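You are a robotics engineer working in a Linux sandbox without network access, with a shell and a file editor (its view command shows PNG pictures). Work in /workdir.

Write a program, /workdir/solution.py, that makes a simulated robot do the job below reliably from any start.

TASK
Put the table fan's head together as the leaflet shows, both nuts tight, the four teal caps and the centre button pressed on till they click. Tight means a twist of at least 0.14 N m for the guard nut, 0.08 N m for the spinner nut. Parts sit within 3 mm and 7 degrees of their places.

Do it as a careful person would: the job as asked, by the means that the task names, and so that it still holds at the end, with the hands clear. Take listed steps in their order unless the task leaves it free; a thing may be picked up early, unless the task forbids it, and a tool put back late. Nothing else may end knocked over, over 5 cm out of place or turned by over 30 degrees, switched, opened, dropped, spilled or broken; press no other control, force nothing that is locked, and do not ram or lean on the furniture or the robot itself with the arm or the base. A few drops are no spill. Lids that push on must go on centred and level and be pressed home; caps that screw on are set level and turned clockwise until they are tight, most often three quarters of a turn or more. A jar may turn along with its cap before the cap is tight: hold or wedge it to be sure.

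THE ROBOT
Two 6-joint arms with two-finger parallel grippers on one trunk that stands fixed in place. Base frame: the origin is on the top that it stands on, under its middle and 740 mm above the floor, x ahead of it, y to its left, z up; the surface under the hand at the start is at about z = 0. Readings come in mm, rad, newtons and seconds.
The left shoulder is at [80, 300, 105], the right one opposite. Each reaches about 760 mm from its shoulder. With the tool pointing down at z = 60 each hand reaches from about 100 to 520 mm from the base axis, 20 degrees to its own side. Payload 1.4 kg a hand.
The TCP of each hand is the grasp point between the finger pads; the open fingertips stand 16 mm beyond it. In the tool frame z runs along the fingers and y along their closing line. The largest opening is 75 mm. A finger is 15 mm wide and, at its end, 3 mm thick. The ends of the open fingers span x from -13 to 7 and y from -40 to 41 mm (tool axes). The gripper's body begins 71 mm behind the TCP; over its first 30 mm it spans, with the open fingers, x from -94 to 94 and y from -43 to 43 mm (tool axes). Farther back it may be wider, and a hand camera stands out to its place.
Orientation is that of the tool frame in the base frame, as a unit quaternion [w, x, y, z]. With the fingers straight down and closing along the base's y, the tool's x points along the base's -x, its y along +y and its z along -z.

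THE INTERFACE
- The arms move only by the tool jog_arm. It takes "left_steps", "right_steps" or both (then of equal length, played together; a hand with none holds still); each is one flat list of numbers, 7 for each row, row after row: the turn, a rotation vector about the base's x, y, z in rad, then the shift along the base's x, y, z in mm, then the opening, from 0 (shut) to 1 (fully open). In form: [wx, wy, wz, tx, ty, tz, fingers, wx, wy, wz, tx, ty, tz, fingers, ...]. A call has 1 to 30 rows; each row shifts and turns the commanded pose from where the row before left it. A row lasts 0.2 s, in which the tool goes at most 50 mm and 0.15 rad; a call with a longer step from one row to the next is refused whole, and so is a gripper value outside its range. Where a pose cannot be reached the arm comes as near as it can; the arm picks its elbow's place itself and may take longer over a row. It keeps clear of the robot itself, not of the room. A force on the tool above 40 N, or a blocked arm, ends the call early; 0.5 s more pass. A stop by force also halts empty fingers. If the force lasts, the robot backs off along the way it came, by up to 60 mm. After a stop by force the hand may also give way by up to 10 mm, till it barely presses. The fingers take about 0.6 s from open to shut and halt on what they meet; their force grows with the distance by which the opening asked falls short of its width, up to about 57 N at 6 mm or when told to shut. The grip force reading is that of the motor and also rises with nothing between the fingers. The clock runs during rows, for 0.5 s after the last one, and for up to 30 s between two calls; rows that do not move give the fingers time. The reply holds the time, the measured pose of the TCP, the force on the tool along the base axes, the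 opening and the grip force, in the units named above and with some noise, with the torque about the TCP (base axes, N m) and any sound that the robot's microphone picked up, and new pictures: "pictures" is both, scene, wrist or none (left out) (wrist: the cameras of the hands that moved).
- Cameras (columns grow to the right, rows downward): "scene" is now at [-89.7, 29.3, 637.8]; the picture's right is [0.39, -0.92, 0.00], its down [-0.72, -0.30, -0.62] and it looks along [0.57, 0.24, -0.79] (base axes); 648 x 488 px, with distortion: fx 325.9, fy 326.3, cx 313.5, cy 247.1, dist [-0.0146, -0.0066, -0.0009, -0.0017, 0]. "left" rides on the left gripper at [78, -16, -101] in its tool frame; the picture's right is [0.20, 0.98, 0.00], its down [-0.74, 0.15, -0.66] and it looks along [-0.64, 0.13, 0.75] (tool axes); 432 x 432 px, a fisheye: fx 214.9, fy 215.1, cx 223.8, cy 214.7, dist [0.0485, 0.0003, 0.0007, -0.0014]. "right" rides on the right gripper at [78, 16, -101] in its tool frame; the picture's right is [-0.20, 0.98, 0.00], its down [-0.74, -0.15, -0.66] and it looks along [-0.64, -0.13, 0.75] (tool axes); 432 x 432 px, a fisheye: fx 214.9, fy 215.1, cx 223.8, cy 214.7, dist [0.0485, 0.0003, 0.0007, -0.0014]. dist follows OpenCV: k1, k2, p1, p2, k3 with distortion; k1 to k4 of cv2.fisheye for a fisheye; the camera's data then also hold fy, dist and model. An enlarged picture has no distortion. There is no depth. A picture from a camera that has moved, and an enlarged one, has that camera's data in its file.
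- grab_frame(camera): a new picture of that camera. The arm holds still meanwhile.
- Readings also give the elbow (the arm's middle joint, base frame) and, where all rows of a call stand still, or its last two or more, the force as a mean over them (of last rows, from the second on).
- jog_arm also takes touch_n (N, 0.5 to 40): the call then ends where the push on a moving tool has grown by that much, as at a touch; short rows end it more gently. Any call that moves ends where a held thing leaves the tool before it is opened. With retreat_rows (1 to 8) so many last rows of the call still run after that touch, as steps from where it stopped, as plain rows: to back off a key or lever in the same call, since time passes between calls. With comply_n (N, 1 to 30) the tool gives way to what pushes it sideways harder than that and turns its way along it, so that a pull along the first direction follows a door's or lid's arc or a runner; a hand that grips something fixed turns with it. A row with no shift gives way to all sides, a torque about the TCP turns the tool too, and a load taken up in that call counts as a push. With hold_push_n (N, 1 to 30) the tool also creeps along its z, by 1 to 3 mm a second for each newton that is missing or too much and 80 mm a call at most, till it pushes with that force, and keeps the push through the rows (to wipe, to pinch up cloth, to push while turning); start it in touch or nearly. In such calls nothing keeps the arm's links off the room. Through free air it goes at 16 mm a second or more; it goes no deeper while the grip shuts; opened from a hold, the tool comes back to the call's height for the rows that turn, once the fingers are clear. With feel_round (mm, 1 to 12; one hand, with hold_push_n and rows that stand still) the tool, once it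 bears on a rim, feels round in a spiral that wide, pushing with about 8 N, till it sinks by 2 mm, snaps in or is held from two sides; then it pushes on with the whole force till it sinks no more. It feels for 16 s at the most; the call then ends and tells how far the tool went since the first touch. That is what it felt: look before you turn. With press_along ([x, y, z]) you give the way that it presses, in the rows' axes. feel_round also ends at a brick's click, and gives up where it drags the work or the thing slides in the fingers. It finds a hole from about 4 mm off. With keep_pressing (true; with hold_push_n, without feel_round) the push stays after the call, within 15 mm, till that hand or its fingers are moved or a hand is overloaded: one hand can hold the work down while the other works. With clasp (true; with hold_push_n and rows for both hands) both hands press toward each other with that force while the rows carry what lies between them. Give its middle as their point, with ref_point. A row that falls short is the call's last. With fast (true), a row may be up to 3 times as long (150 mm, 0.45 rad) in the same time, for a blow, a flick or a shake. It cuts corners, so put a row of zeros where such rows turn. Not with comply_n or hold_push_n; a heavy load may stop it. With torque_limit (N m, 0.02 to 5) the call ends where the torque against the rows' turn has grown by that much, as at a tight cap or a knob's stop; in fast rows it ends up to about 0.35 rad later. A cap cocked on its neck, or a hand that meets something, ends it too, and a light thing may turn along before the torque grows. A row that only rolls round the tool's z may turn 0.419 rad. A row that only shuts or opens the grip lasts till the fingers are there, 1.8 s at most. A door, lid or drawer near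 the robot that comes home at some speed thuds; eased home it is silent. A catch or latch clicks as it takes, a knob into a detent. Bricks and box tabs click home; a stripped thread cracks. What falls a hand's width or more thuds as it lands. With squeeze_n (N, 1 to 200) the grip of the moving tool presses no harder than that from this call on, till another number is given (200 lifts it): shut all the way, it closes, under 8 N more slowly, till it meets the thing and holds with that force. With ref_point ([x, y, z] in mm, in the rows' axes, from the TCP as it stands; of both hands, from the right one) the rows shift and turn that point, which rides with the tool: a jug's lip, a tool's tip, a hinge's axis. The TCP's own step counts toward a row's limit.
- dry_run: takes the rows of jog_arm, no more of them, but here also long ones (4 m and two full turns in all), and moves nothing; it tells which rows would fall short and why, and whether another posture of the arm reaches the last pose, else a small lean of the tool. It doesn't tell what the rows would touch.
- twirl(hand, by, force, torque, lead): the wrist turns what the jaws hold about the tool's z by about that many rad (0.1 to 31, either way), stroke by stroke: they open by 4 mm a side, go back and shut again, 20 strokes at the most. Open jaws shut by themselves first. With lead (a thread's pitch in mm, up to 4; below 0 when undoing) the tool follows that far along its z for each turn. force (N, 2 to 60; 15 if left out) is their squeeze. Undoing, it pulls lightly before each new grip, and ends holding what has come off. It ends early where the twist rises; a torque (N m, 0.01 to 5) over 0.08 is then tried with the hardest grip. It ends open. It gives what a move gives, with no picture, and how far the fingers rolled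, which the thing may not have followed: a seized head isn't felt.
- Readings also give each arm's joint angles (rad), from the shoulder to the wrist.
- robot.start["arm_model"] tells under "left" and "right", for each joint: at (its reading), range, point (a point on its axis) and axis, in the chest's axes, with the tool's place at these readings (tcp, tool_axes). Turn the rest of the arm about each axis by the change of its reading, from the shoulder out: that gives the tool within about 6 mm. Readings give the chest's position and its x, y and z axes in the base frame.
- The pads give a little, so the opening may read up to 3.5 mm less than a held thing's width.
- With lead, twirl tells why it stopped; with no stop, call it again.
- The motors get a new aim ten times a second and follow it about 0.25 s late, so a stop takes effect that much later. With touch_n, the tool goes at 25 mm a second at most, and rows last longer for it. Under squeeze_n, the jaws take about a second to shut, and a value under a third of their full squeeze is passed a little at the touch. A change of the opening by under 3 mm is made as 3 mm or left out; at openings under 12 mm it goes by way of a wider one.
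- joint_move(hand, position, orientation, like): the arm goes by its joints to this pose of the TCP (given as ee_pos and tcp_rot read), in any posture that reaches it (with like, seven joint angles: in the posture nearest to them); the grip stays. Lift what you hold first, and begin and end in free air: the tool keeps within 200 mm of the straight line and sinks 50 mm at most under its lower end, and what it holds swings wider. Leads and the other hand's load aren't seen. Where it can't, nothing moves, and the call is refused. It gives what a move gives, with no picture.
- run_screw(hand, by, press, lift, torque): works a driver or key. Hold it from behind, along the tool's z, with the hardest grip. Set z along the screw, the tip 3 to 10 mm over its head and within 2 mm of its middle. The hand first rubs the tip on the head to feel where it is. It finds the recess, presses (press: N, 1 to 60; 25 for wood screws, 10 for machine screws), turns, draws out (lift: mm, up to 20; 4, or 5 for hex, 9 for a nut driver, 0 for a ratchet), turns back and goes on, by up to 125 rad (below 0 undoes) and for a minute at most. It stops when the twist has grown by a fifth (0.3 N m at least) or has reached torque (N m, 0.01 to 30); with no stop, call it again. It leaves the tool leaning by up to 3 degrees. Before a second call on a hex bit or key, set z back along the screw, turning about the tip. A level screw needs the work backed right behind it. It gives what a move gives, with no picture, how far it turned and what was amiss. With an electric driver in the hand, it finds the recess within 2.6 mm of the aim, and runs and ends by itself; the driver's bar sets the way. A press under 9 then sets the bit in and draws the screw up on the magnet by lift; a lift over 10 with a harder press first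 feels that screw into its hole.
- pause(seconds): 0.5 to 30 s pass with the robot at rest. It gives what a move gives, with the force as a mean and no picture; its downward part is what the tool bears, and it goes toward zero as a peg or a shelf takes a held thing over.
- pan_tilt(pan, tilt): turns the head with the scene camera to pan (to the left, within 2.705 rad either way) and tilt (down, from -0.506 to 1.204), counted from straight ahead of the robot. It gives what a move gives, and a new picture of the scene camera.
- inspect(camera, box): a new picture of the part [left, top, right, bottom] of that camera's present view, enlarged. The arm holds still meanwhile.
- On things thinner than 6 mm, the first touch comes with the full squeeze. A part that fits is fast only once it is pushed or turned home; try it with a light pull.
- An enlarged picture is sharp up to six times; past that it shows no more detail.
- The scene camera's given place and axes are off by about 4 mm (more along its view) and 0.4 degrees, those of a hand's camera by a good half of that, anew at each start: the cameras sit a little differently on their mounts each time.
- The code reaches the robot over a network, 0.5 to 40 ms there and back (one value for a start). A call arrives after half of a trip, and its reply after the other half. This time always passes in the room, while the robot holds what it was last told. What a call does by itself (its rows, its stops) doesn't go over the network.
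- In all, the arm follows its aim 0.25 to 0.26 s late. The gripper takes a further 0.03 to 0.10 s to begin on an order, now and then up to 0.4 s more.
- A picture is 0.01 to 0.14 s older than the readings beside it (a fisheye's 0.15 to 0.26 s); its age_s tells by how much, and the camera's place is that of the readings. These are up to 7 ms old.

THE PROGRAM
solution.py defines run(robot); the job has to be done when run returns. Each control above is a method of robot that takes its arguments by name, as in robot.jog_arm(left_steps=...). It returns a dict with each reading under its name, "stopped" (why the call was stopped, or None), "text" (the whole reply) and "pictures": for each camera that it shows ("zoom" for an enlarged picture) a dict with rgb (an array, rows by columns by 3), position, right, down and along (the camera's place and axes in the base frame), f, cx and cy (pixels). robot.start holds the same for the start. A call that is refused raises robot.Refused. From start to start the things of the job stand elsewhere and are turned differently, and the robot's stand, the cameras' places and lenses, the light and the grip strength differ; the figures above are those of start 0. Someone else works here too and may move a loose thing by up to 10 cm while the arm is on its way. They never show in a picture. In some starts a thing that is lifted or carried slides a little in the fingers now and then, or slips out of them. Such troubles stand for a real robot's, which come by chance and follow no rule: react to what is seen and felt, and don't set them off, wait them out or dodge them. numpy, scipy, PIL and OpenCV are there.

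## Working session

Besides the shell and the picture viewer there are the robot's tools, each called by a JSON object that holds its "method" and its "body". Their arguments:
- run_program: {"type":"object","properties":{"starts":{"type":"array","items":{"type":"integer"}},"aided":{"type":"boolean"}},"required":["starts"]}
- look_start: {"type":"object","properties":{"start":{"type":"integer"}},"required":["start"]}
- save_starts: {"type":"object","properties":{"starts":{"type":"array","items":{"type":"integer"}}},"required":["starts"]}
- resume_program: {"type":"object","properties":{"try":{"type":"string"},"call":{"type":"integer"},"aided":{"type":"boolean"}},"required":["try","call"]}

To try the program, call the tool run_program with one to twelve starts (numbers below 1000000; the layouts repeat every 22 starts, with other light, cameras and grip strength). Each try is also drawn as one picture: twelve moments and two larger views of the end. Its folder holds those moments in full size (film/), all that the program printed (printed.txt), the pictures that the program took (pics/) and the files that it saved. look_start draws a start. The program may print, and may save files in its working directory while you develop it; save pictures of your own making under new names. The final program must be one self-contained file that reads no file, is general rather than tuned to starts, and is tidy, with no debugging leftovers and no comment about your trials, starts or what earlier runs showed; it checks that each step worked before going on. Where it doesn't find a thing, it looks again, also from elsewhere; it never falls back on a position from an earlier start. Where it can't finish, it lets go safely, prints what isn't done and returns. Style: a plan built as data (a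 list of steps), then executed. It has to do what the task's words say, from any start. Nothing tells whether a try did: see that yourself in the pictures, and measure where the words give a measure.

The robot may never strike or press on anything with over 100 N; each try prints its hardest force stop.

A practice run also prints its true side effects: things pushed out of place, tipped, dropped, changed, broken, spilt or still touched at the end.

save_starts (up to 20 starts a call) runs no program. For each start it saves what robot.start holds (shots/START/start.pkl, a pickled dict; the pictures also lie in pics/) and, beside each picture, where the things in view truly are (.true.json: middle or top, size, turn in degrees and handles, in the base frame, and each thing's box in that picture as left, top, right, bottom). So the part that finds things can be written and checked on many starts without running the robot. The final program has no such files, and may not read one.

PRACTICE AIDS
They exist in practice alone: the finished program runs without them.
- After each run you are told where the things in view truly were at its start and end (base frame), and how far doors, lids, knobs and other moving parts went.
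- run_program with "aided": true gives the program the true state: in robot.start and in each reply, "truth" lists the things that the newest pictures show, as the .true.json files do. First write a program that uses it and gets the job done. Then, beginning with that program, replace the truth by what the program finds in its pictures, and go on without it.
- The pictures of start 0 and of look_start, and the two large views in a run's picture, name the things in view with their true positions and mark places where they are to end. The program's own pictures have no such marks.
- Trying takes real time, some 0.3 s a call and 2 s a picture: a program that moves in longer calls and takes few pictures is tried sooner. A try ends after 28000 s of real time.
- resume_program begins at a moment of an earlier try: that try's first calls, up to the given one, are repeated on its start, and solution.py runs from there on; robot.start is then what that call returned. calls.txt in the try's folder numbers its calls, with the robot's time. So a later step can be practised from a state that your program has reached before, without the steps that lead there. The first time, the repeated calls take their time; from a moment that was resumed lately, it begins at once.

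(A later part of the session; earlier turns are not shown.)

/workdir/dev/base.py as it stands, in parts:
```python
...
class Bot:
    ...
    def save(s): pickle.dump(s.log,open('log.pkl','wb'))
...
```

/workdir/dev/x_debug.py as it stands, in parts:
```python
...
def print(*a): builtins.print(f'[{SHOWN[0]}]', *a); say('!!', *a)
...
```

```bash
cd /workdir; for s in 20 42 64; do echo == $s; python -c "
import json
d=json.load(open('shots/$s/pics/000_scene.true.json'))
for t in (d if isinstance(d,list) else d.get('things',d)): print(t)
" | cut -c1-250; done; python -c "
from PIL import Image
ims=[Image.open(f'shots/{s}/pics/000_scene.png').convert('RGB') for s in (20,42,64)]
W=Image.new('RGB',(1500,500))
for k,im in enumerate(ims): W.paste(im.crop((240,30,440,230)).resize((500,500),Image.LANCZOS),(500*k,0))
W.save('pics/m.png')"
```

```text
== 20
{'name': 'rear guard', 'centre': [774.0, 79.0, 49.0], 'size': [164.0, 164.0, 48.0], 'yaw': -168.0, 'tilt': 18, 'foot_top_z': [-8.0, 106.0], 'box': [307, 127, 362, 158]}
{'name': 'shaft spacer', 'centre': [535.0, 261.0, 24.0], 'size': [15.0, 15.0, 10.0], 'yaw': -180.0, 'tilt': 0, 'foot_top_z': [19.0, 29.0], 'box': [253, 194, 259, 200]}
{'name': 'fan propeller', 'centre': [711.0, 265.0, 21.0], 'size': [126.0, 125.0, 20.0], 'yaw': 89.0, 'tilt': 0, 'foot_top_z': [11.0, 31.0], 'box': [248, 144, 288, 174]}
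{'name': 'front guard', 'centre': [260.0, 83.0, 32.0], 'size': [164.0, 164.0, 42.0], 'yaw': -180.0, 'tilt': 0, 'foot_top_z': [11.0, 53.0], 'box': [263, 264, 342, 335]}
{'name': 'guard nut', 'centre': [474.0, 187.0, 17.0], 'size': [40.0, 40.0, 12.0], 'yaw': 97.0, 'tilt': 0, 'foot_top_z': [11.0, 23.0], 'box': [270, 212, 286, 226]}
{'name': 'spinner nut', 'centre': [387.0, 204.0, 20.0], 'size': [26.0, 26.0, 17.0], 'yaw': 100.0, 'tilt': 0, 'foot_top_z': [11.0, 28.0], 'box': [258, 239, 269, 251]}
{'name': 'guard cap', 'centre': [382.0, 100.0, 18.0], 'size': [15.0, 15.0, 14.0], 'yaw': -29.0, 'tilt': 0, 'foot_top_z': [11.0, 25.0], 'box': [302, 247, 309, 256]}
{'name': 'guard cap', 'centre': [346.0, 220.0, 18.0], 'size': [15.0, 15.0, 14.0], 'yaw': -22.0, 'tilt': 0, 'foot_top_z': [11.0, 25.0], 'box': [248, 253, 256, 261]}
{'name': 'guard cap', 'centre': [420.0, 159.0, 18.0], 'size': [15.0, 15.0, 14.0], 'yaw': -22.0, 'tilt': 0, 'foot_top_z': [11.0, 25.0], 'box': [281, 232, 288, 240]}
{'name': 'guard cap', 'centre': [412.0, 245.0, 18.0], 'size': [15.0, 15.0, 14.0], 'yaw': 118.0, 'tilt': 0, 'foot_top_z': [11.0, 25.0], 'box': [246, 230, 253, 238]}
{'name': 'centre button', 'centre': [248.0, 299.0, 18.0], 'size': [34.0, 34.0, 14.0], 'yaw': -80.0, 'tilt': 0, 'foot_top_z': [11.0, 26.0], 'box': [197, 280, 213, 295]}
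{'name': 'fan job board', 'centre': [511.0, 147.0, 21.0], 'size': [780.0, 335.0, 41.0], 'yaw': -180.0, 'tilt': 0, 'foot_top_z': [0.0, 41.0], 'box': [183, 125, 366, 373]}
{'name': 'fan housing', 'centre': [511.0, 102.0, 69.0], 'size': [64.0, 64.0, 115.0], 'yaw': 180.0, 'tilt': 0, 'foot_top_z': [11.0, 126.0], 'box': [299, 179, 328, 217]}
== 42
{'name': 'rear guard', 'centre': [774.0, 79.0, 49.0], 'size': [164.0, 164.0, 48.0], 'yaw': -168.0, 'tilt': 18, 'foot_top_z': [-8.0, 106.0], 'box': [389, 102, 438, 137]}
{'name': 'shaft spacer', 'centre': [535.0, 261.0, 24.0], 'size': [15.0, 15.0, 10.0], 'yaw': -180.0, 'tilt': 0, 'foot_top_z': [19.0, 29.0], 'box': [329, 156, 333, 161]}
{'name': 'fan propeller', 'centre': [711.0, 265.0, 21.0], 'size': [126.0, 125.0, 20.0], 'yaw': 89.0, 'tilt': 0, 'foot_top_z': [11.0, 31.0], 'box': [332, 112, 367, 140]}
{'name': 'front guard', 'centre': [260.0, 83.0, 32.0], 'size': [164.0, 164.0, 42.0], 'yaw': -180.0, 'tilt': 0, 'foot_top_z': [11.0, 53.0], 'box': [316, 224, 391, 291]}
{'name': 'guard nut', 'centre': [474.0, 187.0, 17.0], 'size': [40.0, 40.0, 12.0], 'yaw': 97.0, 'tilt': 0, 'foot_top_z': [11.0, 23.0], 'box': [340, 175, 353, 188]}
{'name': 'spinner nut', 'centre': [387.0, 204.0, 20.0], 'size': [26.0, 26.0, 17.0], 'yaw': 100.0, 'tilt': 0, 'foot_top_z': [11.0, 28.0], 'box': [324, 195, 334, 206]}
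{'name': 'guard cap', 'centre': [382.0, 100.0, 18.0], 'size': [15.0, 15.0, 14.0], 'yaw': -29.0, 'tilt': 0, 'foot_top_z': [11.0, 25.0], 'box': [361, 211, 368, 219]}
{'name': 'guard cap', 'centre': [346.0, 220.0, 18.0], 'size': [15.0, 15.0, 14.0], 'yaw': -22.0, 'tilt': 0, 'foot_top_z': [11.0, 25.0], 'box': [315, 206, 321, 214]}
{'name': 'guard cap', 'centre': [420.0, 159.0, 18.0], 'size': [15.0, 15.0, 14.0], 'yaw': -22.0, 'tilt': 0, 'foot_top_z': [11.0, 25.0], 'box': [346, 194, 352, 201]}
{'name': 'guard cap', 'centre': [412.0, 245.0, 18.0], 'size': [15.0, 15.0, 14.0], 'yaw': 118.0, 'tilt': 0, 'foot_top_z': [11.0, 25.0], 'box': [316, 186, 322, 194]}
{'name': 'centre button', 'centre': [248.0, 299.0, 18.0], 'size': [34.0, 34.0, 14.0], 'yaw': -80.0, 'tilt': 0, 'foot_top_z': [11.0, 26.0], 'box': [267, 221, 281, 233]}
{'name': 'fan job board', 'centre': [511.0, 147.0, 21.0], 'size': [780.0, 335.0, 41.0], 'yaw': -180.0, 'tilt': 0, 'foot_top_z': [0.0, 41.0], 'box': [251, 94, 443, 326]}
{'name': 'fan housing', 'centre': [511.0, 102.0, 69.0], 'size': [64.0, 64.0, 115.0], 'yaw': 180.0, 'tilt': 0, 'foot_top_z': [11.0, 126.0], 'box': [367, 151, 397, 187]}
== 64
{'name': 'rear guard', 'centre': [774.0, 79.0, 49.0], 'size': [164.0, 164.0, 48.0], 'yaw': -168.0, 'tilt': 18, 'foot_top_z': [-8.0, 106.0], 'box': [340, 173, 387, 202]}
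{'name': 'shaft spacer', 'centre': [535.0, 261.0, 24.0], 'size': [15.0, 15.0, 10.0], 'yaw': -180.0, 'tilt': 0, 'foot_top_z': [19.0, 29.0], 'box': [288, 228, 294, 233]}
{'name': 'fan propeller', 'centre': [711.0, 265.0, 21.0], 'size': [126.0, 125.0, 20.0], 'yaw': 89.0, 'tilt': 0, 'foot_top_z': [11.0, 31.0], 'box': [286, 186, 321, 212]}
{'name': 'front guard', 'centre': [260.0, 83.0, 32.0], 'size': [164.0, 164.0, 42.0], 'yaw': -180.0, 'tilt': 0, 'foot_top_z': [11.0, 53.0], 'box': [288, 293, 360, 362]}
{'name': 'guard nut', 'centre': [474.0, 187.0, 17.0], 'size': [40.0, 40.0, 12.0], 'yaw': 97.0, 'tilt': 0, 'foot_top_z': [11.0, 23.0], 'box': [302, 245, 315, 257]}
{'name': 'spinner nut', 'centre': [387.0, 204.0, 20.0], 'size': [26.0, 26.0, 17.0], 'yaw': 100.0, 'tilt': 0, 'foot_top_z': [11.0, 28.0], 'box': [289, 267, 298, 278]}
{'name': 'guard cap', 'centre': [382.0, 100.0, 18.0], 'size': [15.0, 15.0, 14.0], 'yaw': -29.0, 'tilt': 0, 'foot_top_z': [11.0, 25.0], 'box': [328, 278, 333, 286]}
{'name': 'guard cap', 'centre': [346.0, 220.0, 18.0], 'size': [15.0, 15.0, 14.0], 'yaw': -22.0, 'tilt': 0, 'foot_top_z': [11.0, 25.0], 'box': [280, 279, 286, 287]}
{'name': 'guard cap', 'centre': [420.0, 159.0, 18.0], 'size': [15.0, 15.0, 14.0], 'yaw': -22.0, 'tilt': 0, 'foot_top_z': [11.0, 25.0], 'box': [310, 263, 315, 271]}
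{'name': 'guard cap', 'centre': [412.0, 245.0, 18.0], 'size': [15.0, 15.0, 14.0], 'yaw': 118.0, 'tilt': 0, 'foot_top_z': [11.0, 25.0], 'box': [279, 259, 285, 266]}
{'name': 'centre button', 'centre': [248.0, 299.0, 18.0], 'size': [34.0, 34.0, 14.0], 'yaw': -80.0, 'tilt': 0, 'foot_top_z': [11.0, 26.0], 'box': [232, 300, 247, 313]}
{'name': 'fan job board', 'centre': [511.0, 147.0, 21.0], 'size': [780.0, 335.0, 41.0], 'yaw': -180.0, 'tilt': 0, 'foot_top_z': [0.0, 41.0], 'box': [217, 170, 390, 400]}
{'name': 'fan housing', 'centre': [511.0, 102.0, 69.0], 'size': [64.0, 64.0, 115.0], 'yaw': 180.0, 'tilt': 0, 'foot_top_z': [11.0, 126.0], 'box': [328, 219, 354, 253]}
```

View /workdir/pics/m.png

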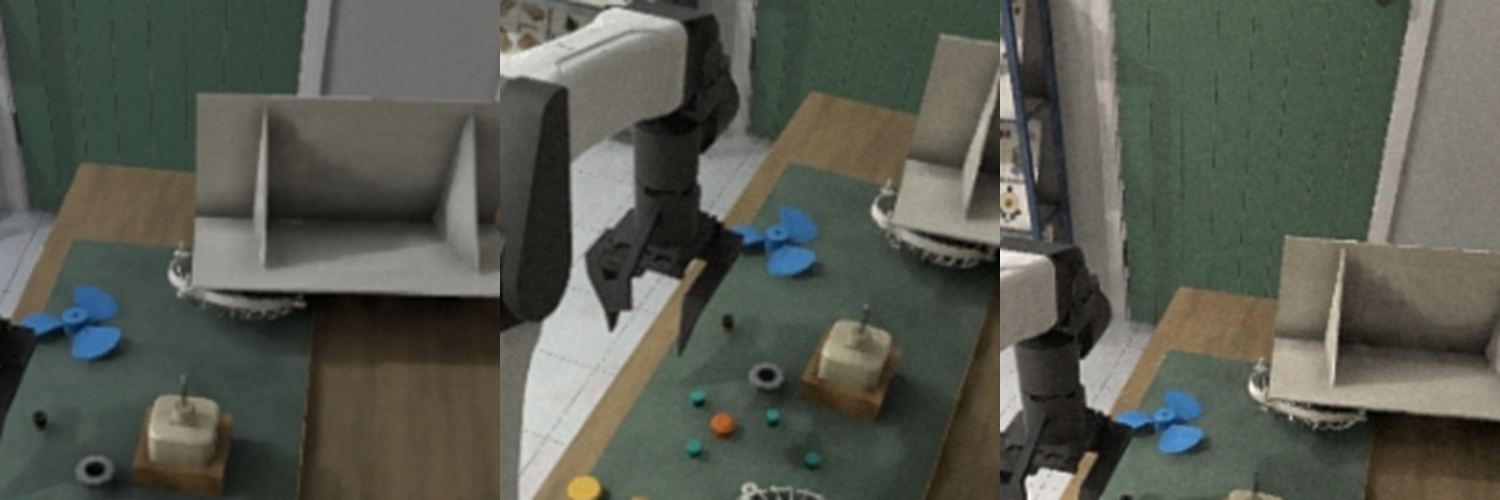

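```bash
cd /workdir; python -c "
from PIL import Image
a=Image.open('runs/056_start20/pics/000_scene.png').convert('RGB'); print(a.size)
b=Image.open('shots/42/pics/000_scene.png').convert('RGB')
c=Image.open('shots/21/pics/000_scene.png').convert('RGB')
W=Image.new('RGB',(1500,1000))
W.paste(a.crop((250,50,500,215)).resize((750,500),Image.LANCZOS),(0,0))
W.paste(b.crop((360,20,610,185)).resize((750,500),Image.LANCZOS),(750,0))
W.paste(c,(0,505)); W.paste(Image.open('start0/pics/000_scene.png').convert('RGB'),(750,505))
W.save('pics/m.png')"; cat shots/20/pics/000_right.true.json | head -c 1500; cat shots/20/pics/000_scene.json
```

```text
(648, 488)
{"time_s": 0.0, "things": [{"name": "rear guard", "centre": [774.0, 79.0, 49.0], "size": [164.0, 164.0, 48.0], "yaw": -168.0, "tilt": 18, "foot_top_z": [-8.0, 106.0], "box": [391, 267, 469, 316]}, {"name": "shaft spacer", "centre": [535.0, 261.0, 24.0], "size": [15.0, 15.0, 10.0], "yaw": -180.0, "tilt": 0, "foot_top_z": [19.0, 29.0]}, {"name": "fan propeller", "centre": [711.0, 265.0, 21.0], "size": [126.0, 125.0, 20.0], "yaw": 89.0, "tilt": 0, "foot_top_z": [11.0, 31.0], "box": [460, 229, 482, 267]}, {"name": "front guard", "centre": [260.0, 83.0, 32.0], "size": [164.0, 164.0, 42.0], "yaw": -180.0, "tilt": 0, "foot_top_z": [11.0, 53.0]}, {"name": "guard nut", "centre": [474.0, 187.0, 17.0], "size": [40.0, 40.0, 12.0], "yaw": 97.0, "tilt": 0, "foot_top_z": [11.0, 23.0]}, {"name": "spinner nut", "centre": [387.0, 204.0, 20.0], "size": [26.0, 26.0, 17.0], "yaw": 100.0, "tilt": 0, "foot_top_z": [11.0, 28.0]}, {"name": "guard cap", "centre": [382.0, 100.0, 18.0], "size": [15.0, 15.0, 14.0], "yaw": -29.0, "tilt": 0, "foot_top_z": [11.0, 25.0]}, {"name": "guard cap", "centre": [346.0, 220.0, 18.0], "size": [15.0, 15.0, 14.0], "yaw":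 -22.0, "tilt": 0, "foot_top_z": [11.0, 25.0]}, {"name": "guard cap", "centre": [420.0, 159.0, 18.0], "size": [15.0, 15.0, 14.0], "yaw": -22.0, "tilt": 0, "foot_top_z": [11.0, 25.0]}, {"name": "guard cap", "centre": [412.0, 245.0, 18.0], "size": [15.0, 15.0, 14.0], "yaw": 118.0, "tilt": 0, "foot_top_z": [11.0, 25.0]}, {"name": "centre button", "centre": {"position": [-84.9, 11.1, 637.6], "right": [0.1464, -0.9892, 0.0], "down": [-0.779, -0.1153, -0.6164], "along": [0.6097, 0.0903, -0.7875], "f": 330.1, "cx": 313.5, "cy": 247.1, "fy": 330.6, "dist": [-0.0146, -0.0066, -0.0009, -0.0017, 0], "model": "radial", "age_s": 0.035}
```

View /workdir/pics/m.png

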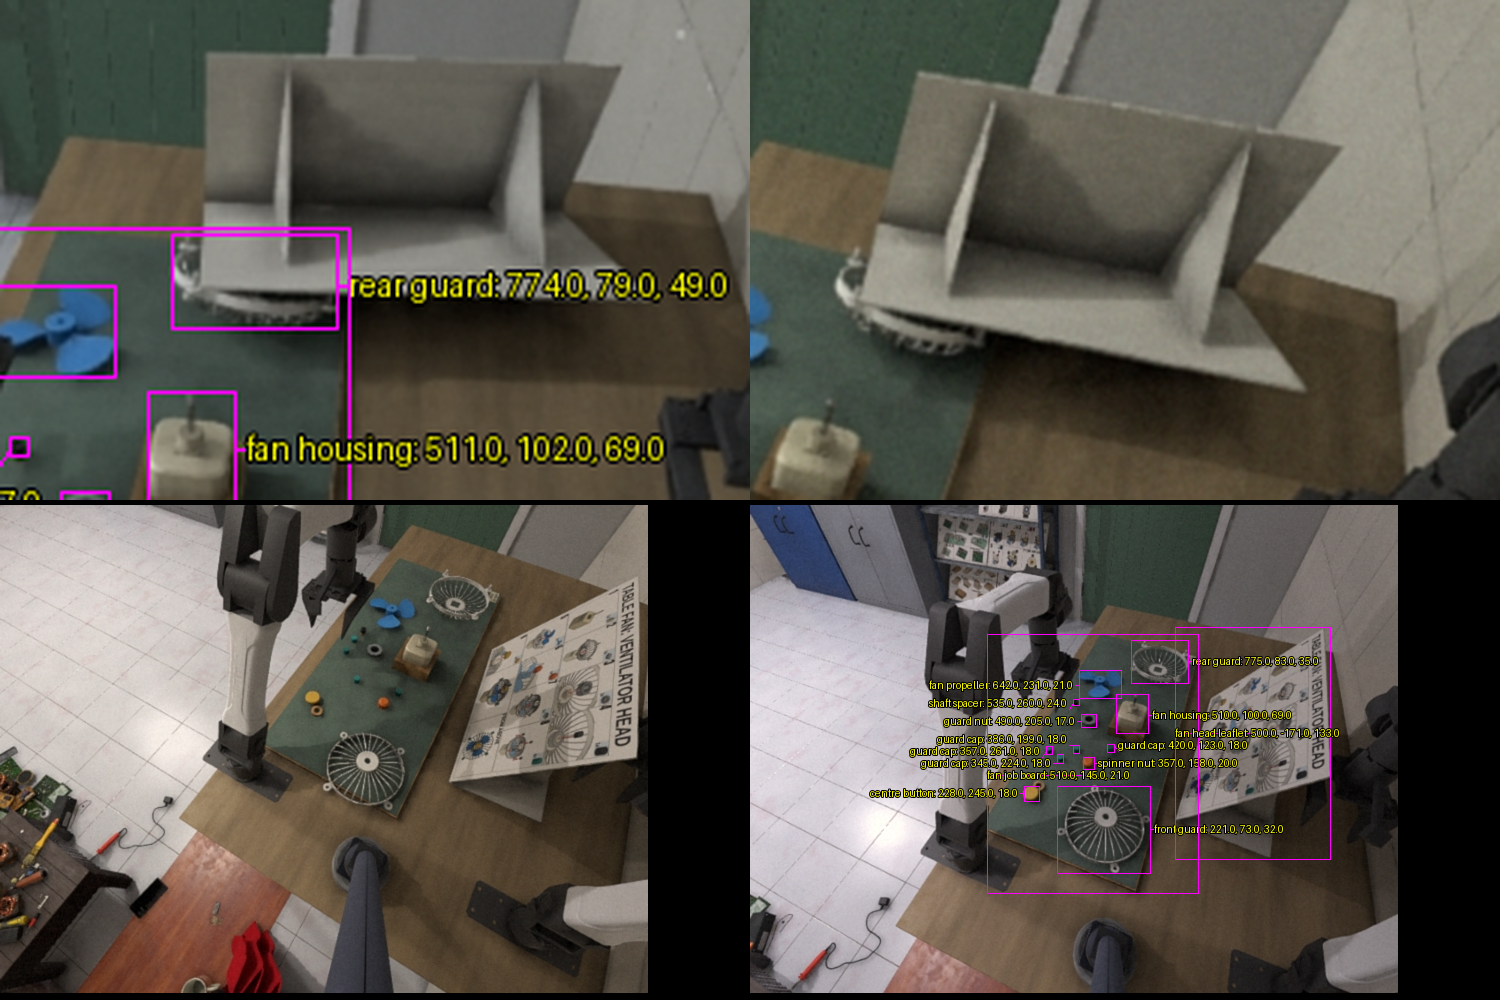

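```bash
cd /workdir; grep -n "== " runs/055_start100/log.txt | cut -c1-100 | tail -22; awk '/== press cap 1 on/{f=1} f' runs/055_start100/log.txt | cut -c1-230 | head -90
```

```text
1:[0] == find the housing call 2 t1 wall2 cpu0
3:[2] == learn the arm's errors call 8 t5 wall8 cpu1
14:[13] == find the parts call 49 t35 wall42 cpu2
45:[39] == clear the way for the guards call 82 t55 wall83 cpu8
70:[52] == put the rear guard on call 124 t104 wall152 cpu17
124:[81] == start the guard nut call 200 t194 wall293 cpu27
150:[96] == tighten the guard nut call 244 t246 wall372 cpu33
191:[108] == put the spacer on call 320 t461 wall688 cpu37
214:[121] == put the propeller on call 366 t514 wall757 cpu42
234:[134] == start the spinner nut call 409 t567 wall825 cpu50
260:[149] == tighten the spinner nut call 457 t624 wall907 cpu54
296:[161] == put the front guard on call 526 t824 wall1161 cpu59
322:[178] == press cap 1 on call 574 t881 wall1253 cpu66
355:[191] == press cap 2 on call 626 t960 wall1431 cpu84
359:[191] == press cap 2 on call 629 t968 wall1472 cpu90
452:[209] == press cap 2 on call 709 t1078 wall1646 cpu106
690:[325] == press cap 2 on call 924 t1393 wall2225 cpu174
858:[393] == press cap 2 on call 1075 t1618 wall2540 cpu225
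925:[462] == press cap 2 on call 1139 t1701 wall2650 cpu251
1071:[494] == take the hand clear call 1266 t1887 wall2954 cpu281
1076:[495] == end wall2959 cpu282
[178] == press cap 1 on call 574 t881 wall1253 cpu66
[178] way merit 14.5 [-15.92 47.00] elbow 2.60 [360.92 214.18 20.96]
[179]  lying cap 0.96 158 [362.27 214.65 10.84] [1.34 0.47 -0.72 -0.01 -0.39 -1.83]
[180]  lying cap 0.95 187 [362.91 214.33 10.42] [0.64 -0.32 -0.42 -0.00 -0.40 -1.76]
[180]  down t901 tip [363.19 214.37 19.94] az-16.0 lean46.8 w25.2 g0.1 F [0.90 -0.20 0.40] M [0.00 0.05 0.00]
[180]  shut t902 tip [362.50 214.49 18.66] az-16.0 lean46.8 w14.0 g21.7 F [0.20 -0.05 0.11] M [0.02 0.01 0.01]
[181]  held 0.94 [0.07 0.01 1.10 -0.91 -0.66 -0.04] 14.0
[181] bring [10.43 45.90] [0.59 0.81 0.79 0.89 2.09 0.60]
[182]  held 0.88 [-0.09 0.05 -0.04 -0.09 0.47 -0.21] 14.0
[183]  host 0.57 [1.37 1.16 -0.10 -0.35 0.46 0.61]
[183]  miss [-2.70 -3.15 11.50 0.15 -0.32 0.00]
[184]  held 0.95 [0.04 -0.00 -0.01 0.00 0.03 -0.10] 14.0
[185]  host 0.51 [0.73 0.45 -0.26 -0.42 0.41 0.42]
[185]  miss [0.64 1.18 2.75 0.25 0.40 -0.00]
[186]  held 0.94 [-0.00 0.01 -0.00 0.02 0.04 -0.19] 14.0
[187]  host 0.51 [0.53 -0.47 0.24 -0.32 0.40 -0.06]
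[187]  miss [0.40 1.60 3.09 -0.11 -0.05 0.00]
[188]  held 0.93 [-0.03 -0.01 0.01 0.01 -0.02 -0.25] 14.0
[189]  host 0.53 [0.45 -1.01 -0.06 -0.27 0.37 -0.16]
[189]  miss [0.52 0.80 2.29 -0.21 0.07 0.00]
[190]  held 0.91 [-0.05 -0.05 0.02 -0.02 -0.35 -0.19] 14.0
[191]  host 0.52 [0.17 -0.03 -0.23 -0.14 0.27 0.34]
[191]  over [-0.81 -0.90 1.23] yaw 21.0 t944 tip [566.87 40.89 118.01] az10.2 lean45.2 w14.0 g21.6 F [0.06 1.03 -0.19] M [-0.01 -0.05 0.02]
[191]  push 7.0 t949 tip [566.35 40.30 115.45] az10.4 lean45.0 w14.0 g21.7 F [0.41 0.38 6.36] M [0.03 -0.07 -0.01]
[191]  push 9.0 t950 tip [566.37 39.83 113.73] az10.4 lean45.2 w14.0 g21.5 F [0.26 0.23 9.07] M [-0.05 -0.03 -0.03]
[191]  push 11.0 t952 tip [566.28 40.72 112.15] az10.3 lean45.3 w14.0 g21.4 F [-0.27 0.20 11.23] M [0.01 -0.09 0.00]
[191]  push 13.0 t954 tip [566.46 40.52 111.04] az10.3 lean45.2 w14.0 g20.9 F [0.49 -0.13 13.31] M [0.04 -0.09 -0.05]
[191]    >> ['heard: snap', 'stops so far: 1', 'stopped in row 6 (left hand): the arm was blocked (hand on something outside); the commanded pose is now the m']
[191]    >> ['stops so far: 1']
[191]    >> ['stops so far: 1']
[191]    >> ['stops so far: 1']
[191]  open t959 tip [569.16 39.32 116.71] az10.1 lean45.4 w20.6 g0.0 F [-0.07 0.01 1.05] M [0.07 0.03 0.14]
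[191]    >> ['stops so far: 1']
[191] == press cap 2 on call 626 t960 wall1431 cpu84
[191] way merit 22.6 [-27.07 33.00] elbow 2.20 [370.41 141.39 20.89]
[191]    >> ['heard: pop', 'stops so far: 2, the hardest at 47 N', 'stopped in row 7 (left hand): the force on the tool passed its limit at 47 N (the readings are from after the ']
[191] !! press cap 2 on: the arm was stopped: stopped in row 7 (left hand): the force on the tool passed its limit at 47 N (the readings are from after the stop)
[191] == press cap 2 on call 629 t968 wall1472 cpu90
[191]    >> ['stops so far: 2, the hardest at 47 N']
[191]    >> ['stops so far: 2, the hardest at 47 N']
[191]    >> ['stops so far: 2, the hardest at 47 N']
[191]    >> ['stops so far: 2, the hardest at 47 N']
[191]    >> ['stops so far: 2, the hardest at 47 N']
[191] way merit 22.6 [-27.07 33.00] elbow 2.20 [370.41 141.39 20.89]
[191]    >> ['stops so far: 2, the hardest at 47 N']
[191]    >> ['stops so far: 2, the hardest at 47 N']
[191]    >> ['stops so far: 2, the hardest at 47 N']
[192]  lying cap 0.00 152 [390.95 149.07 12.61] [20.54 7.68 1.12 -0.00 0.05 -0.84]
[192]    >> ['stops so far: 2, the hardest at 47 N']
[192]    >> ['stops so far: 2, the hardest at 47 N']
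[192]    >> ['stops so far: 2, the hardest at 47 N']
[193] spot cap 0.99 [342.00 170.00 11.00]
[194]  lying cap 0.91 120 [342.96 171.42 11.38] [0.96 1.42 0.38 -0.08 0.01 -1.18]
[194] way merit 19.3 [50.55 33.00] elbow 1.99 [342.96 171.42 20.78]
[194]    >> ['stops so far: 2, the hardest at 47 N']
[194]    >> ['stops so far: 2, the hardest at 47 N']
[194]    >> ['stops so far: 2, the hardest at 47 N']
[195]  lying cap 0.96 144 [344.54 172.32 11.32] [1.58 0.90 -0.07 0.05 -0.17 -0.93]
[195]    >> ['stops so far: 2, the hardest at 47 N']
[195]    >> ['stops so far: 2, the hardest at 47 N']
[196]  lying cap 0.97 159 [345.17 173.79 10.29] [0.63 1.47 -1.03 0.09 -0.08 -4.78]
[196]    >> ['stops so far: 2, the hardest at 47 N']
[196]    >> ['stops so far: 2, the hardest at 47 N']
[196]  down t999 tip [345.23 174.13 18.86] az50.6 lean33.0 w25.9 g0.0 F [0.10 -0.40 -0.40] M [-0.01 0.00 0.02]
[196]    >> ['stops so far: 2, the hardest at 47 N']
[196]  shut t1000 tip [345.42 173.93 18.86] az50.4 lean33.0 w13.6 g20.9 F [-0.01 0.10 0.10] M [-0.04 -0.02 0.02]
[196]    >> ['stops so far: 2, the hardest at 47 N']
[197]  held 0.78 [-0.53 -0.74 1.87 -1.75 0.27 -0.02] 13.6
[197] bring [-29.42 34.55] [0.23 0.63 1.02 0.87 1.41 -0.25]
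[197] detour [-3.25, -3.21, -3.11, -3.11, -1.48]
[197]    >> ['stops so far: 2, the hardest at 47 N']
[197]    >> ['stops so far: 2, the hardest at 47 N']
[197]    >> ['stops so far: 2, the hardest at 47 N']
[198]  held 0.87 [-0.15 0.12 0.04 0.15 -0.02 -0.21] 13.6
[199]  host lost 0.21
[199]  miss [-0.05 -0.44 10.28 -0.03 -0.54 -0.00]
[199]    >> ['stops so far: 2, the hardest at 47 N']
[199]    >> ['stops so far: 2, the hardest at 47 N']
[199]    >> ['stops so far: 2, the hardest at 47 N']
[199]    >> ['stops so far: 2, the hardest at 47 N']
[200]  held 0.90 [-0.03 0.00 0.01 0.01 0.01 -0.12] 13.6
[201]  host lost 0.22
[201]  miss [0.22 -0.07 3.98 0.04 -0.29 -0.00]
[201]    >> ['stops so far: 2, the hardest at 47 N']
[201]    >> ['stops so far: 2, the hardest at 47 N']
[201]    >> ['stops so far: 2, the hardest at 47 N']
[201]    >> ['stops so far: 2, the hardest at 47 N']
[202]  held 0.76 [0.05 -0.01 -0.02 0.01 -0.06 -0.08] 13.6
[203]  host lost 0.25
[203]  over [-0.36 0.31 4.86] yaw 1.1 t1032 tip [564.59 170.00 121.55] az-29.7 lean34.5 w13.6 g20.5 F [1.10 -0.90 0.80] M [0.04 0.01 0.03]
```

```bash
cd /workdir; cat dev/j_fit.py dev/n_plan.py
```

```text
# ---------------------------------------------------------------- fitting parts

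HOST = np.array([1.5, 1.5, 1.5, 0.01, 0.01, 0.02])
ALL_ROUND = np.vstack([np.eye(3), -np.eye(3), [(x, y, z) for x in (-0.7, 0.7) for y in (-0.7, 0.7) for z in (-0.7, 0.7)]])
STROKE, PITCH = 56 * DEG, 1.0


def is_astray(seat, there, most):
    """Whether a part with this pose in the seat's frame lies over most mm beside it, or is turned off it."""
    return math.hypot(*there[:2, 3]) > most or seat.keyed and abs(wrap(yaw_of(there), 90 * DEG)) > 4.5 * DEG


class Fitter(Handler):
    """Sets parts on their seats, screws them tight and presses them home."""

    def seen_seat(self, seat, close):
        """The seat's pose as it shows from here, in a picture of its host and in the close one."""
        host, mesh, screens = seat.host, seat.host.kind.mesh, self.screens(seat.host)
        fit, view = self.sight(host, 3, HOST)
        for far in (1, 2):
            if view is not None and (far == 1 or fit.quality < 0.4):
                fits = [refine([view], mesh, shifted(host.at, 2.5 * far * way), host.at, far * HOST, screens, (8, 6, 4, 3, 2)) for way in ALL_ROUND]
                fit = max(fit, *fits, key=lambda found: found.quality)
        if fit.quality < 0.33:
            say(' host lost', f'{fit.quality:.2f}')
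            return seat.at
        fit = refine([view, close or view], mesh, fit.at, host.at, HOST, screens, (14, 8, 5, 3, 2))
        say(' host', f'{fit.quality:.2f}', gap(fit.at, host.at) * K6)
        host.local = host.local @ upright((0, 0, 0), 0.5 * yaw_of(inverse(host.at) @ fit.at))
        return fit.at @ seat.local

    def shown_on(self, seat):
        """Where the held part shows in the seat's frame."""
        return inverse(self.seen_seat(seat, self.check_hold())) @ self.held.at

    def line_up(self, seat, angle, gate, within):
        """Brings the held part, turned by the angle, by sight to just over a gate; gives its pose on the seat."""
        for tries_left in range(4, -1, -1):
            home = self.seen_seat(seat, self.check_hold()) @ upright((0, 0, 0), angle)
            if not seat.keyed:
                home = home @ upright((0, 0, 0), yaw_of(inverse(home) @ self.held.at))
            miss = gap(self.held.at, home @ pose(gate * UP))
            say(' miss', miss * K6)
            off, height = math.hypot(*miss[:2]), miss[2]
            if math.hypot(*miss[3:5]) > 6 * DEG:
                raise Trouble(f"the {self.held.kind.name} has slid in the fingers")
            if not tries_left or off < within * (1.8 - tries_left / 5) and 0 < height < 4.5 and np.linalg.norm(miss[3:]) < 1.5 * DEG:
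                return home
            height = 5.0 if off > within + 1.5 or height < 0.5 else min(max(height - 1.5, 2.2), 3.0)
            self.hand.settle(home @ pose((gate + height) * UP) @ inverse(self.in_hand), 0.7 * within, 1.5, 5)

    def feel(self, seat, home, depth):
        """Slides the held part to and fro across its place on the seat, till it sinks by about the depth."""
        hand, drift, top = self.hand, np.zeros(3), self.hand.at[2, 3]
        level = (inverse(home) @ hand.at @ self.in_hand)[2, 3]
        for count in range(10):
            aside = (2.2 + 0.2 * count) * heading(2.7 * count)
            part = shifted(home @ upright((level - 0.5) * UP, seat.keyed * 2.5 * DEG * math.sin(1.9 * count)), drift + aside)
            hand.follow([part @ inverse(self.in_hand)], 1.0, [0.7 * seat.push], after=0)
            off = (hand.at @ self.in_hand - home)[:3, 3]
            say('  feel', off, 'aside', aside[:2], 'drift', drift[:2], f'yaw {yaw_of(inverse(home) @ hand.at @ self.in_hand) / DEG:.1f}', hand.force)
            if hand.at[2, 3] < top - 0.7 * depth:
                break
            drift[:2] -= 0.3 * off[:2]

    def let_down(self, seat, home, gate, floor):
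        """Lets the held part down through a gate as far as the floor; tells whether it then shows below the gate."""
        hand, depth = self.hand, min(3.5, gate - floor)

        def tool(height):
            return home @ pose(height * UP) @ inverse(self.in_hand)

        hand.sink(tool(gate - depth), seat.push)
        for tries_left in range(3, -1, -1):
            there = self.shown_on(seat)
            state(self, f' over {there[:3, 3]} yaw {wrap(yaw_of(there), 90 * DEG) / DEG:.1f}')
            home = self.held.at @ inverse(there) @ upright((0, 0, 0), yaw_of(there) - seat.keyed * wrap(yaw_of(there), 90 * DEG))
            if is_astray(seat, there, 5.0) or there[2, 3] >= gate - depth / 2 and not tries_left:
                hand.ease()
                hand.settle(tool(gate + 6), 2.0, 1.5)
                return False
            if there[2, 3] < gate - depth / 2:
                break
            self.feel(seat, home, depth)
        if there[2, 3] > floor + 4:
            hand.glide(tool(floor + 3), 4.0)
        if there[2, 3] > floor + 1 and floor == seat.rest:
            hand.sink(tool(floor), seat.push)
        return True

    def set_on(self, part, seat):
        """Takes the part and lets it down on its seat; it stays in the fingers."""
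        if self.held is part and (seat.failures % 2 == 0 or not self.set_ways(part, self.in_hand, seat)):
            self.move_aside(part, seat)
        seat.failures += 1
        if self.held is not part:
            self.take(part, seat)
        angle = self.bring(seat)
        for (gate, within), floor in zip(seat.gates, [below + 3 for below, _ in seat.gates[1:]] + [seat.rest]):
            if not any(self.let_down(seat, self.line_up(seat, angle, gate, within), gate, floor) for _ in range(2)):
                raise Trouble(f"the {part.kind.name} does not go on")

    def seen_on(self, part, seat):
        """Where the part, with the fingers off it, shows in its seat's frame; None if it does not show."""
        kind = part.kind
        fit, view = self.sight(part, 4, HELD, [part.at] if kind.radius > 30 else turned(part.at, kind, 3))
        if fit.quality < 0.8 * LOOKS[kind].trusted:
            say(' on', kind.name, 'lost', f'{fit.quality:.2f}')
            return None
        there = inverse(self.seen_seat(seat, view)) @ fit.at
        say(' on', kind.name, f'{fit.quality:.2f}', there[:3, 3], f'tilt {tilt_of(there) / DEG:.1f} yaw {yaw_of(there) / DEG:.1f}')
        return there

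    def confirm(self, part, seat):
        """Checks by sight that the part, just let go of, sits on its seat."""
        for _ in range(3):
            there = self.seen_on(part, seat)
            if there is not None and not is_astray(seat, there, 2.5) and there[2, 3] < 1.8 and tilt_of(there) < 4 * DEG:
                break
            self.rise(12)
        else:
            if there is not None:
                part.at = seat.at @ there
                raise Trouble(f"the {part.kind.name} does not sit right")
            there = inverse(seat.at) @ part.at
        seat.receive(part, 0.0, yaw_of(there))

    def slip_on(self, part, seat):
        """Puts on a part that lies on its seat by its weight."""
        self.set_on(part, seat)
        self.hand.ease()
        self.release()
        self.confirm(part, seat)

    def close_cage(self, front, seat):
        """Puts the front guard on; from then on both guards are one thing to the camera."""
        self.slip_on(front, seat)
        self.parts.remove(front)
        seat.host.kind = CAGE

    def arc(self, tool_at, end):
        """The tool's poses, given by their azimuth, from here to the end azimuth or as far as the arm gets."""
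        poses, joints, start = [], self.hand.joints, stance_of(self.hand.at)[0]
        for azimuth in np.linspace(start, end, 1 + math.ceil(abs(end - start) / 0.135 + 1e-6))[1:]:
            joints = self.arm.solve(tool_at(azimuth), joints, 0.03)
            if joints is not None:
                poses.append(tool_at(azimuth))
            elif poses:
                break
            else:
                joints = self.hand.joints
        return poses

    def start_thread(self, nut, seat):
        """Sets the nut on its thread, turns it, and checks that it then holds against a light pull."""
        hand, bearing = self.hand, self.arm.bearing(seat.at[:3, 3])
        if self.held is not nut or np.linalg.norm(carry(inverse(seat.at), (hand.at @ self.in_hand)[:3, 3] - seat.rest * UP)) > 4:
            self.set_on(nut, seat)
        first, axis = hand.at, pose(nut.place)
        poses = [first] + self.arc(lambda azimuth: axis @ upright((0, 0, 0), azimuth - stance_of(first)[0]) @ inverse(axis) @ first, bearing - STROKE)
        hand.follow(poses, 12.0, [3.0] * len(poses))
        hand.rest()
        state(self, ' started')
        hand.ease()
        low = hand.at
        hand.follow([low], 10.0, [-1.3], after=2)
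        hand.rest()
        state(self, ' pulled')
        caught = hand.at[2, 3] - low[2, 3] < 3
        if not caught and self.shown_on(seat)[2, 3] > seat.rest + 2:
            hand.glide(shifted(low, 12 * UP), 4.0)
            raise Trouble(f"the {nut.kind.name} does not catch its thread")
        hand.follow([low])
        self.release()
        seat.receive(nut, seat.rest)

    def screw(self, nut, seat, twist):
        """Runs the nut down its thread, stroke by stroke, and tightens it with the twist (N m)."""
        hand, bearing, grip = self.hand, self.arm.bearing(nut.place), GRIPS[nut.kind]
        height, stiff, hand.opening = (inverse(seat.at) @ nut.at)[2, 3], False, grip.opening

        def tool_at(azimuth):
            return gripping(seat.at[:3, 3] + (height + 3.5) * UP - 2.5 * heading(azimuth), azimuth, grip.lean)

        azimuth = np.clip(stance_of(hand.at)[0], bearing - 40 * DEG, bearing + 40 * DEG)
        self.travel(shifted(tool_at(azimuth), 16 * UP))
        hand.settle(tool_at(azimuth), 1.5, 2.0)
        for stroke in range(50):
            hand.opening = grip.opening
            hand.follow(self.arc(tool_at, bearing + (0.5 if stiff else 1) * STROKE), 30.0, before=1)
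            if stiff or stroke % 4 == 0:
                hand.rest()
                hand.trim(0.5)
                there = self.seen_on(nut, seat)
                height = height if there is None else max(there[2, 3], 0.0)
            if stiff and height < 1.3:
                if self.tighten(tool_at, twist):
                    hand.set_fingers(grip.opening)
                    self.rise(22)
                    seat.receive(nut)
                    return
                stiff = False
            else:
                hand.opening = 0.0
                hand.follow(self.arc(tool_at, bearing - STROKE), 30.0, before=1, after=2, squeeze_n=14, torque_limit=0.6 * twist)
                state(self, f' stroke {stroke}')
                stiff, height = bool(hand.stopped), max(0.0, height - PITCH * STROKE / math.pi)
            seat.receive(nut, height)
        raise Trouble(f"the {nut.kind.name} does not get tight")

    def tighten(self, tool_at, twist):
        """Turns on in small steps till the twist is felt, as the mean of three of them; tells whether it was."""
        hand, felt, azimuth = self.hand, [0.0, 0.0], stance_of(self.hand.at)[0]
        hand.settle(tool_at(azimuth), 1.0, 1.2)
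        hand.set_fingers(0, squeeze_n=45)
        width = hand.width
        for step in range(1, 16):
            hand.follow([tool_at(azimuth - step * 4 * DEG)], 10.0, [0.7], after=2)
            felt.append(hand.moment[2])
            say('  twist', step * 4, f'{(azimuth - stance_of(hand.at)[0]) / DEG:.1f}', hand.moment, hand.width, hand.tip)
            if np.mean(felt[-3:]) > twist or hand.width < width - 1.5:
                break
        hand.ease()
        return np.mean(felt[-3:]) > twist

    def push_home(self, most):
        """Pushes the held part straight down, harder and harder up to most (N), till it clicks; tells whether it did."""
        hand, start = self.hand, self.hand.at
        with contextlib.suppress(Trouble):
            for push in np.arange(7, most, 2.0):
                if not hand.has_clicked():
                    hand.follow([shifted(start, (hand.at[2, 3] - start[2, 3] - 0.5) * UP)], 6.0, [push], after=3)
                    state(self, f' push {push}')
        hand.follow([start], 10.0)
        hand.ease()
        return hand.has_clicked()

    def grip_anew(self, part, height):
        """Opens the fingers a little round a part that sits on its seat, and takes it again at that height."""
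        hand, stance = self.hand, stance_of(self.hand.at)
        for _ in range(3):
            hand.set_fingers(GRIPS[part.kind].width + 3.5)
            for _ in range(2):
                fit, _ = self.sight(part, 4, HELD)
                part.at = fit.at if fit.quality > 0.3 else part.at
                say(' anew', f'{fit.quality:.2f}', carry(inverse(part.at), hand.tip))
                hand.settle(gripping(carry(part.at, height * UP), *stance), 0.8, 0.5)
            hand.set_fingers(0, squeeze_n=40)
            self.in_hand = inverse(hand.at) @ part.at
            state(self, f' anew {carry(inverse(part.at), hand.tip)}')
            if self.has_hold():
                return
        raise Trouble(f"the {part.kind.name} is not between the fingers")

    def snap_on(self, part, seat, most, higher_grips):
        """Sets the part on and pushes it till it clicks; where a finger may bear on the guard first, it is gripped higher."""
        self.hand.sounds.clear()
        self.set_on(part, seat)
        part.at = self.hand.at @ self.in_hand
        clicked = self.push_home(most)
        for height in higher_grips:
            if not clicked:
                self.grip_anew(part, height)
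                clicked = self.push_home(most)
        if not clicked:
            self.hand.glide(shifted(self.hand.at, seat.rise * UP), 3.0)
            raise Trouble(f"the {part.kind.name} does not click")
        self.release()
        seat.receive(part)

    def snap_cap_on(self, seat, most):
        """Presses on that one of the loose caps which is the handiest for the pin."""
        if seat.part is None:
            caps = [cap for cap in self.all_of(CAP) if cap.host is None]
            seat.part = best_first(((self.ways_to_take(cap, seat) or [(-99, None)])[0][0], cap) for cap in caps)[0][1]
        self.snap_on(seat.part, seat, most, (11.3, 12.0, 12.5))

    def recover(self):
        """Brings things into a known state after a step has gone wrong."""
        hand, part = self.hand, self.held
        hand.rest()
        self.hand.ease()
        if part is not None and not self.has_hold():
            part.at, self.held = pose(np.r_[(hand.at @ self.in_hand)[:2, 3], BOARD]), None
            part.fallen = True
            hand.set_fingers(GRIPS[part.kind].opening)
            self.rise(30)
            self.search(part)
        elif part is None:
            hand.set_fingers(hand.width + 10)
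            self.rise(22)

    def withdraw(self):
        """Puts down what is still held and takes the hand clear of the fan."""
        if self.has_hold():
            self.move_aside(self.held)
        next(self.charts(LOOKOUTS[-1:] + LOOKOUTS), None)


# ---------------------------------------------------------------- the job

GUARD_NUT_TWIST, SPINNER_NUT_TWIST = 0.33, 0.21
QUARTERS = (0, 90, 180, 270)


def preparation(fitter):
    return [
        ("find the housing", fitter.find_housing),
        ("learn the arm's errors", fitter.calibrate),
        ("find the parts", fitter.survey),
        ("clear the way for the guards", fitter.clear_the_way),
    ]


def assembly(fitter):
    """The leaflet's steps, each as its name, its action and that action's arguments."""
    housing = fitter.housing
    rear, guard_nut, spacer, propeller, spinner, front, button = (
        fitter.all_of(kind)[0] for kind in (REAR_GUARD, GUARD_NUT, SPACER, PROPELLER, SPINNER_NUT, FRONT_GUARD, BUTTON))
    collar = Seat(housing, 65 * UP, [(50, 3.0), (12, 0.6)], rest=6.0, swing=45)
    shaft_end = Seat(housing, 107 * UP, [(8, 0.6)], rest=6.4, swing=45)
    return [
        ("put the rear guard on", fitter.slip_on, rear,
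         Seat(housing, REAR_GUARD_FOOT * UP, [(53, 2.5), (15, 1.2), (2.5, 0.4)], push=1.0, turns=QUARTERS)),
        ("start the guard nut", fitter.start_thread, guard_nut, collar),
        ("tighten the guard nut", fitter.screw, guard_nut, collar, GUARD_NUT_TWIST),
        ("put the spacer on", fitter.slip_on, spacer, Seat(housing, 77 * UP, [(38, 0.6)])),
        ("put the propeller on", fitter.slip_on, propeller, Seat(housing, 87 * UP, [(28, 0.6)])),
        ("start the spinner nut", fitter.start_thread, spinner, shaft_end),
        ("tighten the spinner nut", fitter.screw, spinner, shaft_end, SPINNER_NUT_TWIST),
        ("put the front guard on", fitter.close_cage, front, Seat(rear, FRONT_GUARD_FOOT * UP, [(14, 0.6)], push=1.5, turns=QUARTERS)),
        *[(f"press cap {number} on", fitter.snap_cap_on, Seat(rear, PIN_PLACES[pin] + 37 * UP, [(11, 0.6)], rest=1.4), 18)
          for number, pin in enumerate((3, 0, 2, 1), 1)],
        ("press the centre button on", fitter.snap_on, button, Seat(rear, (FRONT_GUARD_FOOT + 36.6) * UP, [(5.4, 0.6)], rest=1.4),
         22, (10.0, 10.6)),
    ]


def execute(fitter, steps, tries=6):
    """Does the steps in their order, each one again where it goes wrong; gives the names of those that are not done."""
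    for number, (name, action, *arguments) in enumerate(steps):
        for attempt in range(tries):
            try:
                begin(fitter, name)
                if attempt:
                    fitter.recover()
                action(*arguments)
                break
            except (Trouble, fitter.robot.Refused) as trouble:
                print(f"{name}: {trouble}")
        else:
            return [step[0] for step in steps[number:]]
    return []


def run(robot):
    fitter = Fitter(robot)
    undone = execute(fitter, preparation(fitter))
    undone = undone + ["put the head together"] if undone else execute(fitter, assembly(fitter))
    undone += execute(fitter, [("take the hand clear", fitter.withdraw)])
    print("Not done: " + "; ".join(undone) if undone else "The fan's head is put together.")
```

```bash
cd /workdir; cat dev/f_hand.py
```

```text
# ---------------------------------------------------------------- the hand and its camera

FULL_OPENING = 75.0
STILL = np.zeros(6)


class Trouble(Exception):
    """A move or a step has not gone as it should."""


def camera_of(picture):
    return pose(picture["position"], rotation_of([picture["right"], picture["down"], picture["along"]]))


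class Hand:
    """The left hand, moved and seen in true coordinates.

    aim holds the joint angles at which the last command is expected to leave the arm; moves are steps from there.
    """

    def __init__(self, robot):
        self.robot, self.arm, self.opening = robot, Arm(robot.start), FULL_OPENING
        self.sounds = []
        self.note(robot.pause(seconds=0.5))
        self.aim = self.here()
        self.lens = robot.grab_frame(camera="left")["pictures"]["left"]
        self.mount = inverse(self.read) @ camera_of(self.lens)

    def note(self, reply):
        w, x, y, z = reply["left_tcp_rot"]
        self.read = pose(reply["left_ee_pos"], Rotation.from_quat([x, y, z, w]).as_matrix())
        self.joints = np.array(reply["left_joint angles"])[self.arm.moving]
        self.force, self.moment = np.array(reply.get("left_mean force", reply["left_force"])), np.array(reply["left_moment"])
        self.width, self.stopped, self.reply = reply["left_gripper_width"], reply["stopped"], reply
        self.sounds += [line for line in reply["text"].splitlines() if line.startswith("heard")]

    def rest(self):
        """Waits till the arm stands still."""
        stopped = self.stopped
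        for _ in range(5):
            before = self.read
            self.note(self.robot.pause(seconds=0.5))
            if np.linalg.norm(gap(self.read, before)[:3]) < 0.8:
                break
        self.stopped = stopped

    @property
    def at(self):
        return self.arm.true_pose(self.joints, self.read)

    @property
    def tip(self):
        return carry(self.at, TIP)

    def here(self):
        """The joint readings, refined by the pose reading."""
        joints = self.arm.solve(self.at, self.joints, -1.0)
        return self.joints if joints is None else joints

    def trim(self, share=1.0):
        """Corrects the aim by where the arm has come to rest in free air."""
        self.aim = self.aim + share * (self.here() - self.aim)

    def rows(self, path, pace):
        """Rows for jog_arm along a path of joint angles, and the angles after each; the tool goes at most pace mm in a row."""
        rows, stops = [], []
        for start, end in zip(path, path[1:]):
            count = 1
            while np.abs(end - start).max() > 1e-6:
                joints = [start + (end - start) * k / count for k in range(count + 1)]
                poses = [self.arm.read_pose(angles) for angles in joints]
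                steps = np.array([gap(b, a) for a, b in zip(poses, poses[1:])])
                excess = max(np.linalg.norm(steps[:, :3], axis=1).max() / pace, np.linalg.norm(steps[:, 3:], axis=1).max() / 0.145)
                if excess <= 1:
                    rows, stops = rows + list(steps), stops + joints[1:]
                    break
                count = max(count + 1, int(count * excess))
        return rows, stops

    def flat(self, rows):
        return [float(value) for row in rows for value in (*row[3:], *row[:3], self.opening / FULL_OPENING)]

    def drive(self, path, pace=20.0, before=0, after=1, **options):
        """Commands a path of joint angles, with so many still rows before and after it."""
        low, high = self.arm.limits.T
        rows, stops = self.rows([self.aim, *(np.clip(joints, low + 0.01, high - 0.01) for joints in path)], pace)
        stops = [self.aim] * before + stops + [stops[-1] if stops else self.aim] * after
        rows = [STILL] * before + rows + [STILL] * after
        for first in range(0, len(rows), 30):
            self.note(self.robot.jog_arm(left_steps=self.flat(rows[first:first + 30]), **options))
            self.aim = self.here() if self.stopped else stops[:first + 30][-1]
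            if self.stopped and "torque" in self.stopped:
                break
            if self.stopped:
                raise Trouble(f"the arm was stopped: {self.stopped.split(';')[0]}")

    def chain(self, poses):
        """The joint angles that lead from here through the poses, as nearly as the arm gets to them."""
        path = [self.joints]
        for goal in poses:
            joints, off = self.arm.nearest(goal, path[-1])
            if off > 8:
                raise Trouble("a pose is out of reach")
            path.append(joints)
        return path[1:]

    def follow(self, poses, pace=20.0, pushes=None, **options):
        """Goes through the poses; at each it pushes down with its one of the pushes (N)."""
        path = self.chain(poses)
        if pushes is not None:
            path = [joints + self.arm.strain(joints, TIP, -push * UP) for joints, push in zip(path, pushes)]
        self.drive(path, pace, **options)

    def glide(self, goal, pace=20.0, **options):
        """Moves along a straight line."""
        self.follow(between(self.at, goal), pace, **options)

    def settle(self, goal, across=0.6, upright=1.2, tries=7):
        """Creeps to the goal, in free air, till the readings are that near to it."""
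        for _ in range(tries):
            miss = gap(goal, self.at)
            if math.hypot(*miss[:2]) < across and abs(miss[2]) < upright and np.linalg.norm(miss[3:]) < DEG:
                break
            self.trim(0.9)
            self.glide(goal, np.clip(np.linalg.norm(miss[:3]) / 6, 0.5, 6.0))

    def sink(self, goal, push):
        """Creeps straight down till the tool is at the goal; where it bears on something before that, it pushes down (N)."""
        self.trim()
        height = self.at[2, 3] - goal[2, 3]
        for left in np.arange(height - 2.5, -6.0, -2.5):
            self.follow([shifted(goal, left * UP)], 0.7)
            if self.at[2, 3] < goal[2, 3] + 0.3:
                return
            if self.force[2] > 2.0:
                break
        self.follow([shifted(goal, (self.at[2, 3] - goal[2, 3] - 0.5) * UP)], 2.0, [push], after=2)

    def ease(self):
        """Takes any push off."""
        self.drive([self.here()], 10.0)

    def set_fingers(self, opening, **options):
        self.opening = min(opening, FULL_OPENING)
        self.drive([], **options)

    def has_clicked(self):
        return any("snap" in sound or "click" in sound for sound in self.sounds)

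    def view_of(self, picture):
        view = View(picture, self.at @ self.mount)
        view.joints, view.read = self.joints, self.read
        return view

    def frame(self):
        return self.view_of(self.robot.grab_frame(camera="left")["pictures"]["left"])

    def zoom(self, points, border=4.0):
        """An enlarged view of the points and a border (mm) around them, or None if they are out of sight."""
        wide = View(self.lens, self.at @ self.mount)
        pixels = wide.pixels(points)
        pixels = pixels[wide.shows(pixels)]
        if len(pixels) < 0.3 * len(points):
            return None
        middle = (pixels.min(0) + pixels.max(0)) / 2
        half = max(np.ptp(pixels, axis=0).max() / 2 + border * wide.scale(np.mean(points, 0)), 30)
        box = np.clip(np.r_[middle - half, middle + half], 0, np.tile(wide.size - 1, 2))
        return self.view_of(self.robot.inspect(camera="left", box=[float(edge) for edge in box])["pictures"]["zoom"])

    def fingers(self):
        return finger_mesh(self.width), self.at


def between(start, goal, length=12.0, angle=0.1):
    """Poses along the straight line from start (left out) to goal."""
    step = gap(goal, start)
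    count = math.ceil(max(np.linalg.norm(step[:3]) / length, np.linalg.norm(step[3:]) / angle, 1e-6))
    return [nudged(start, step * k / count) for k in range(1, count + 1)]
```

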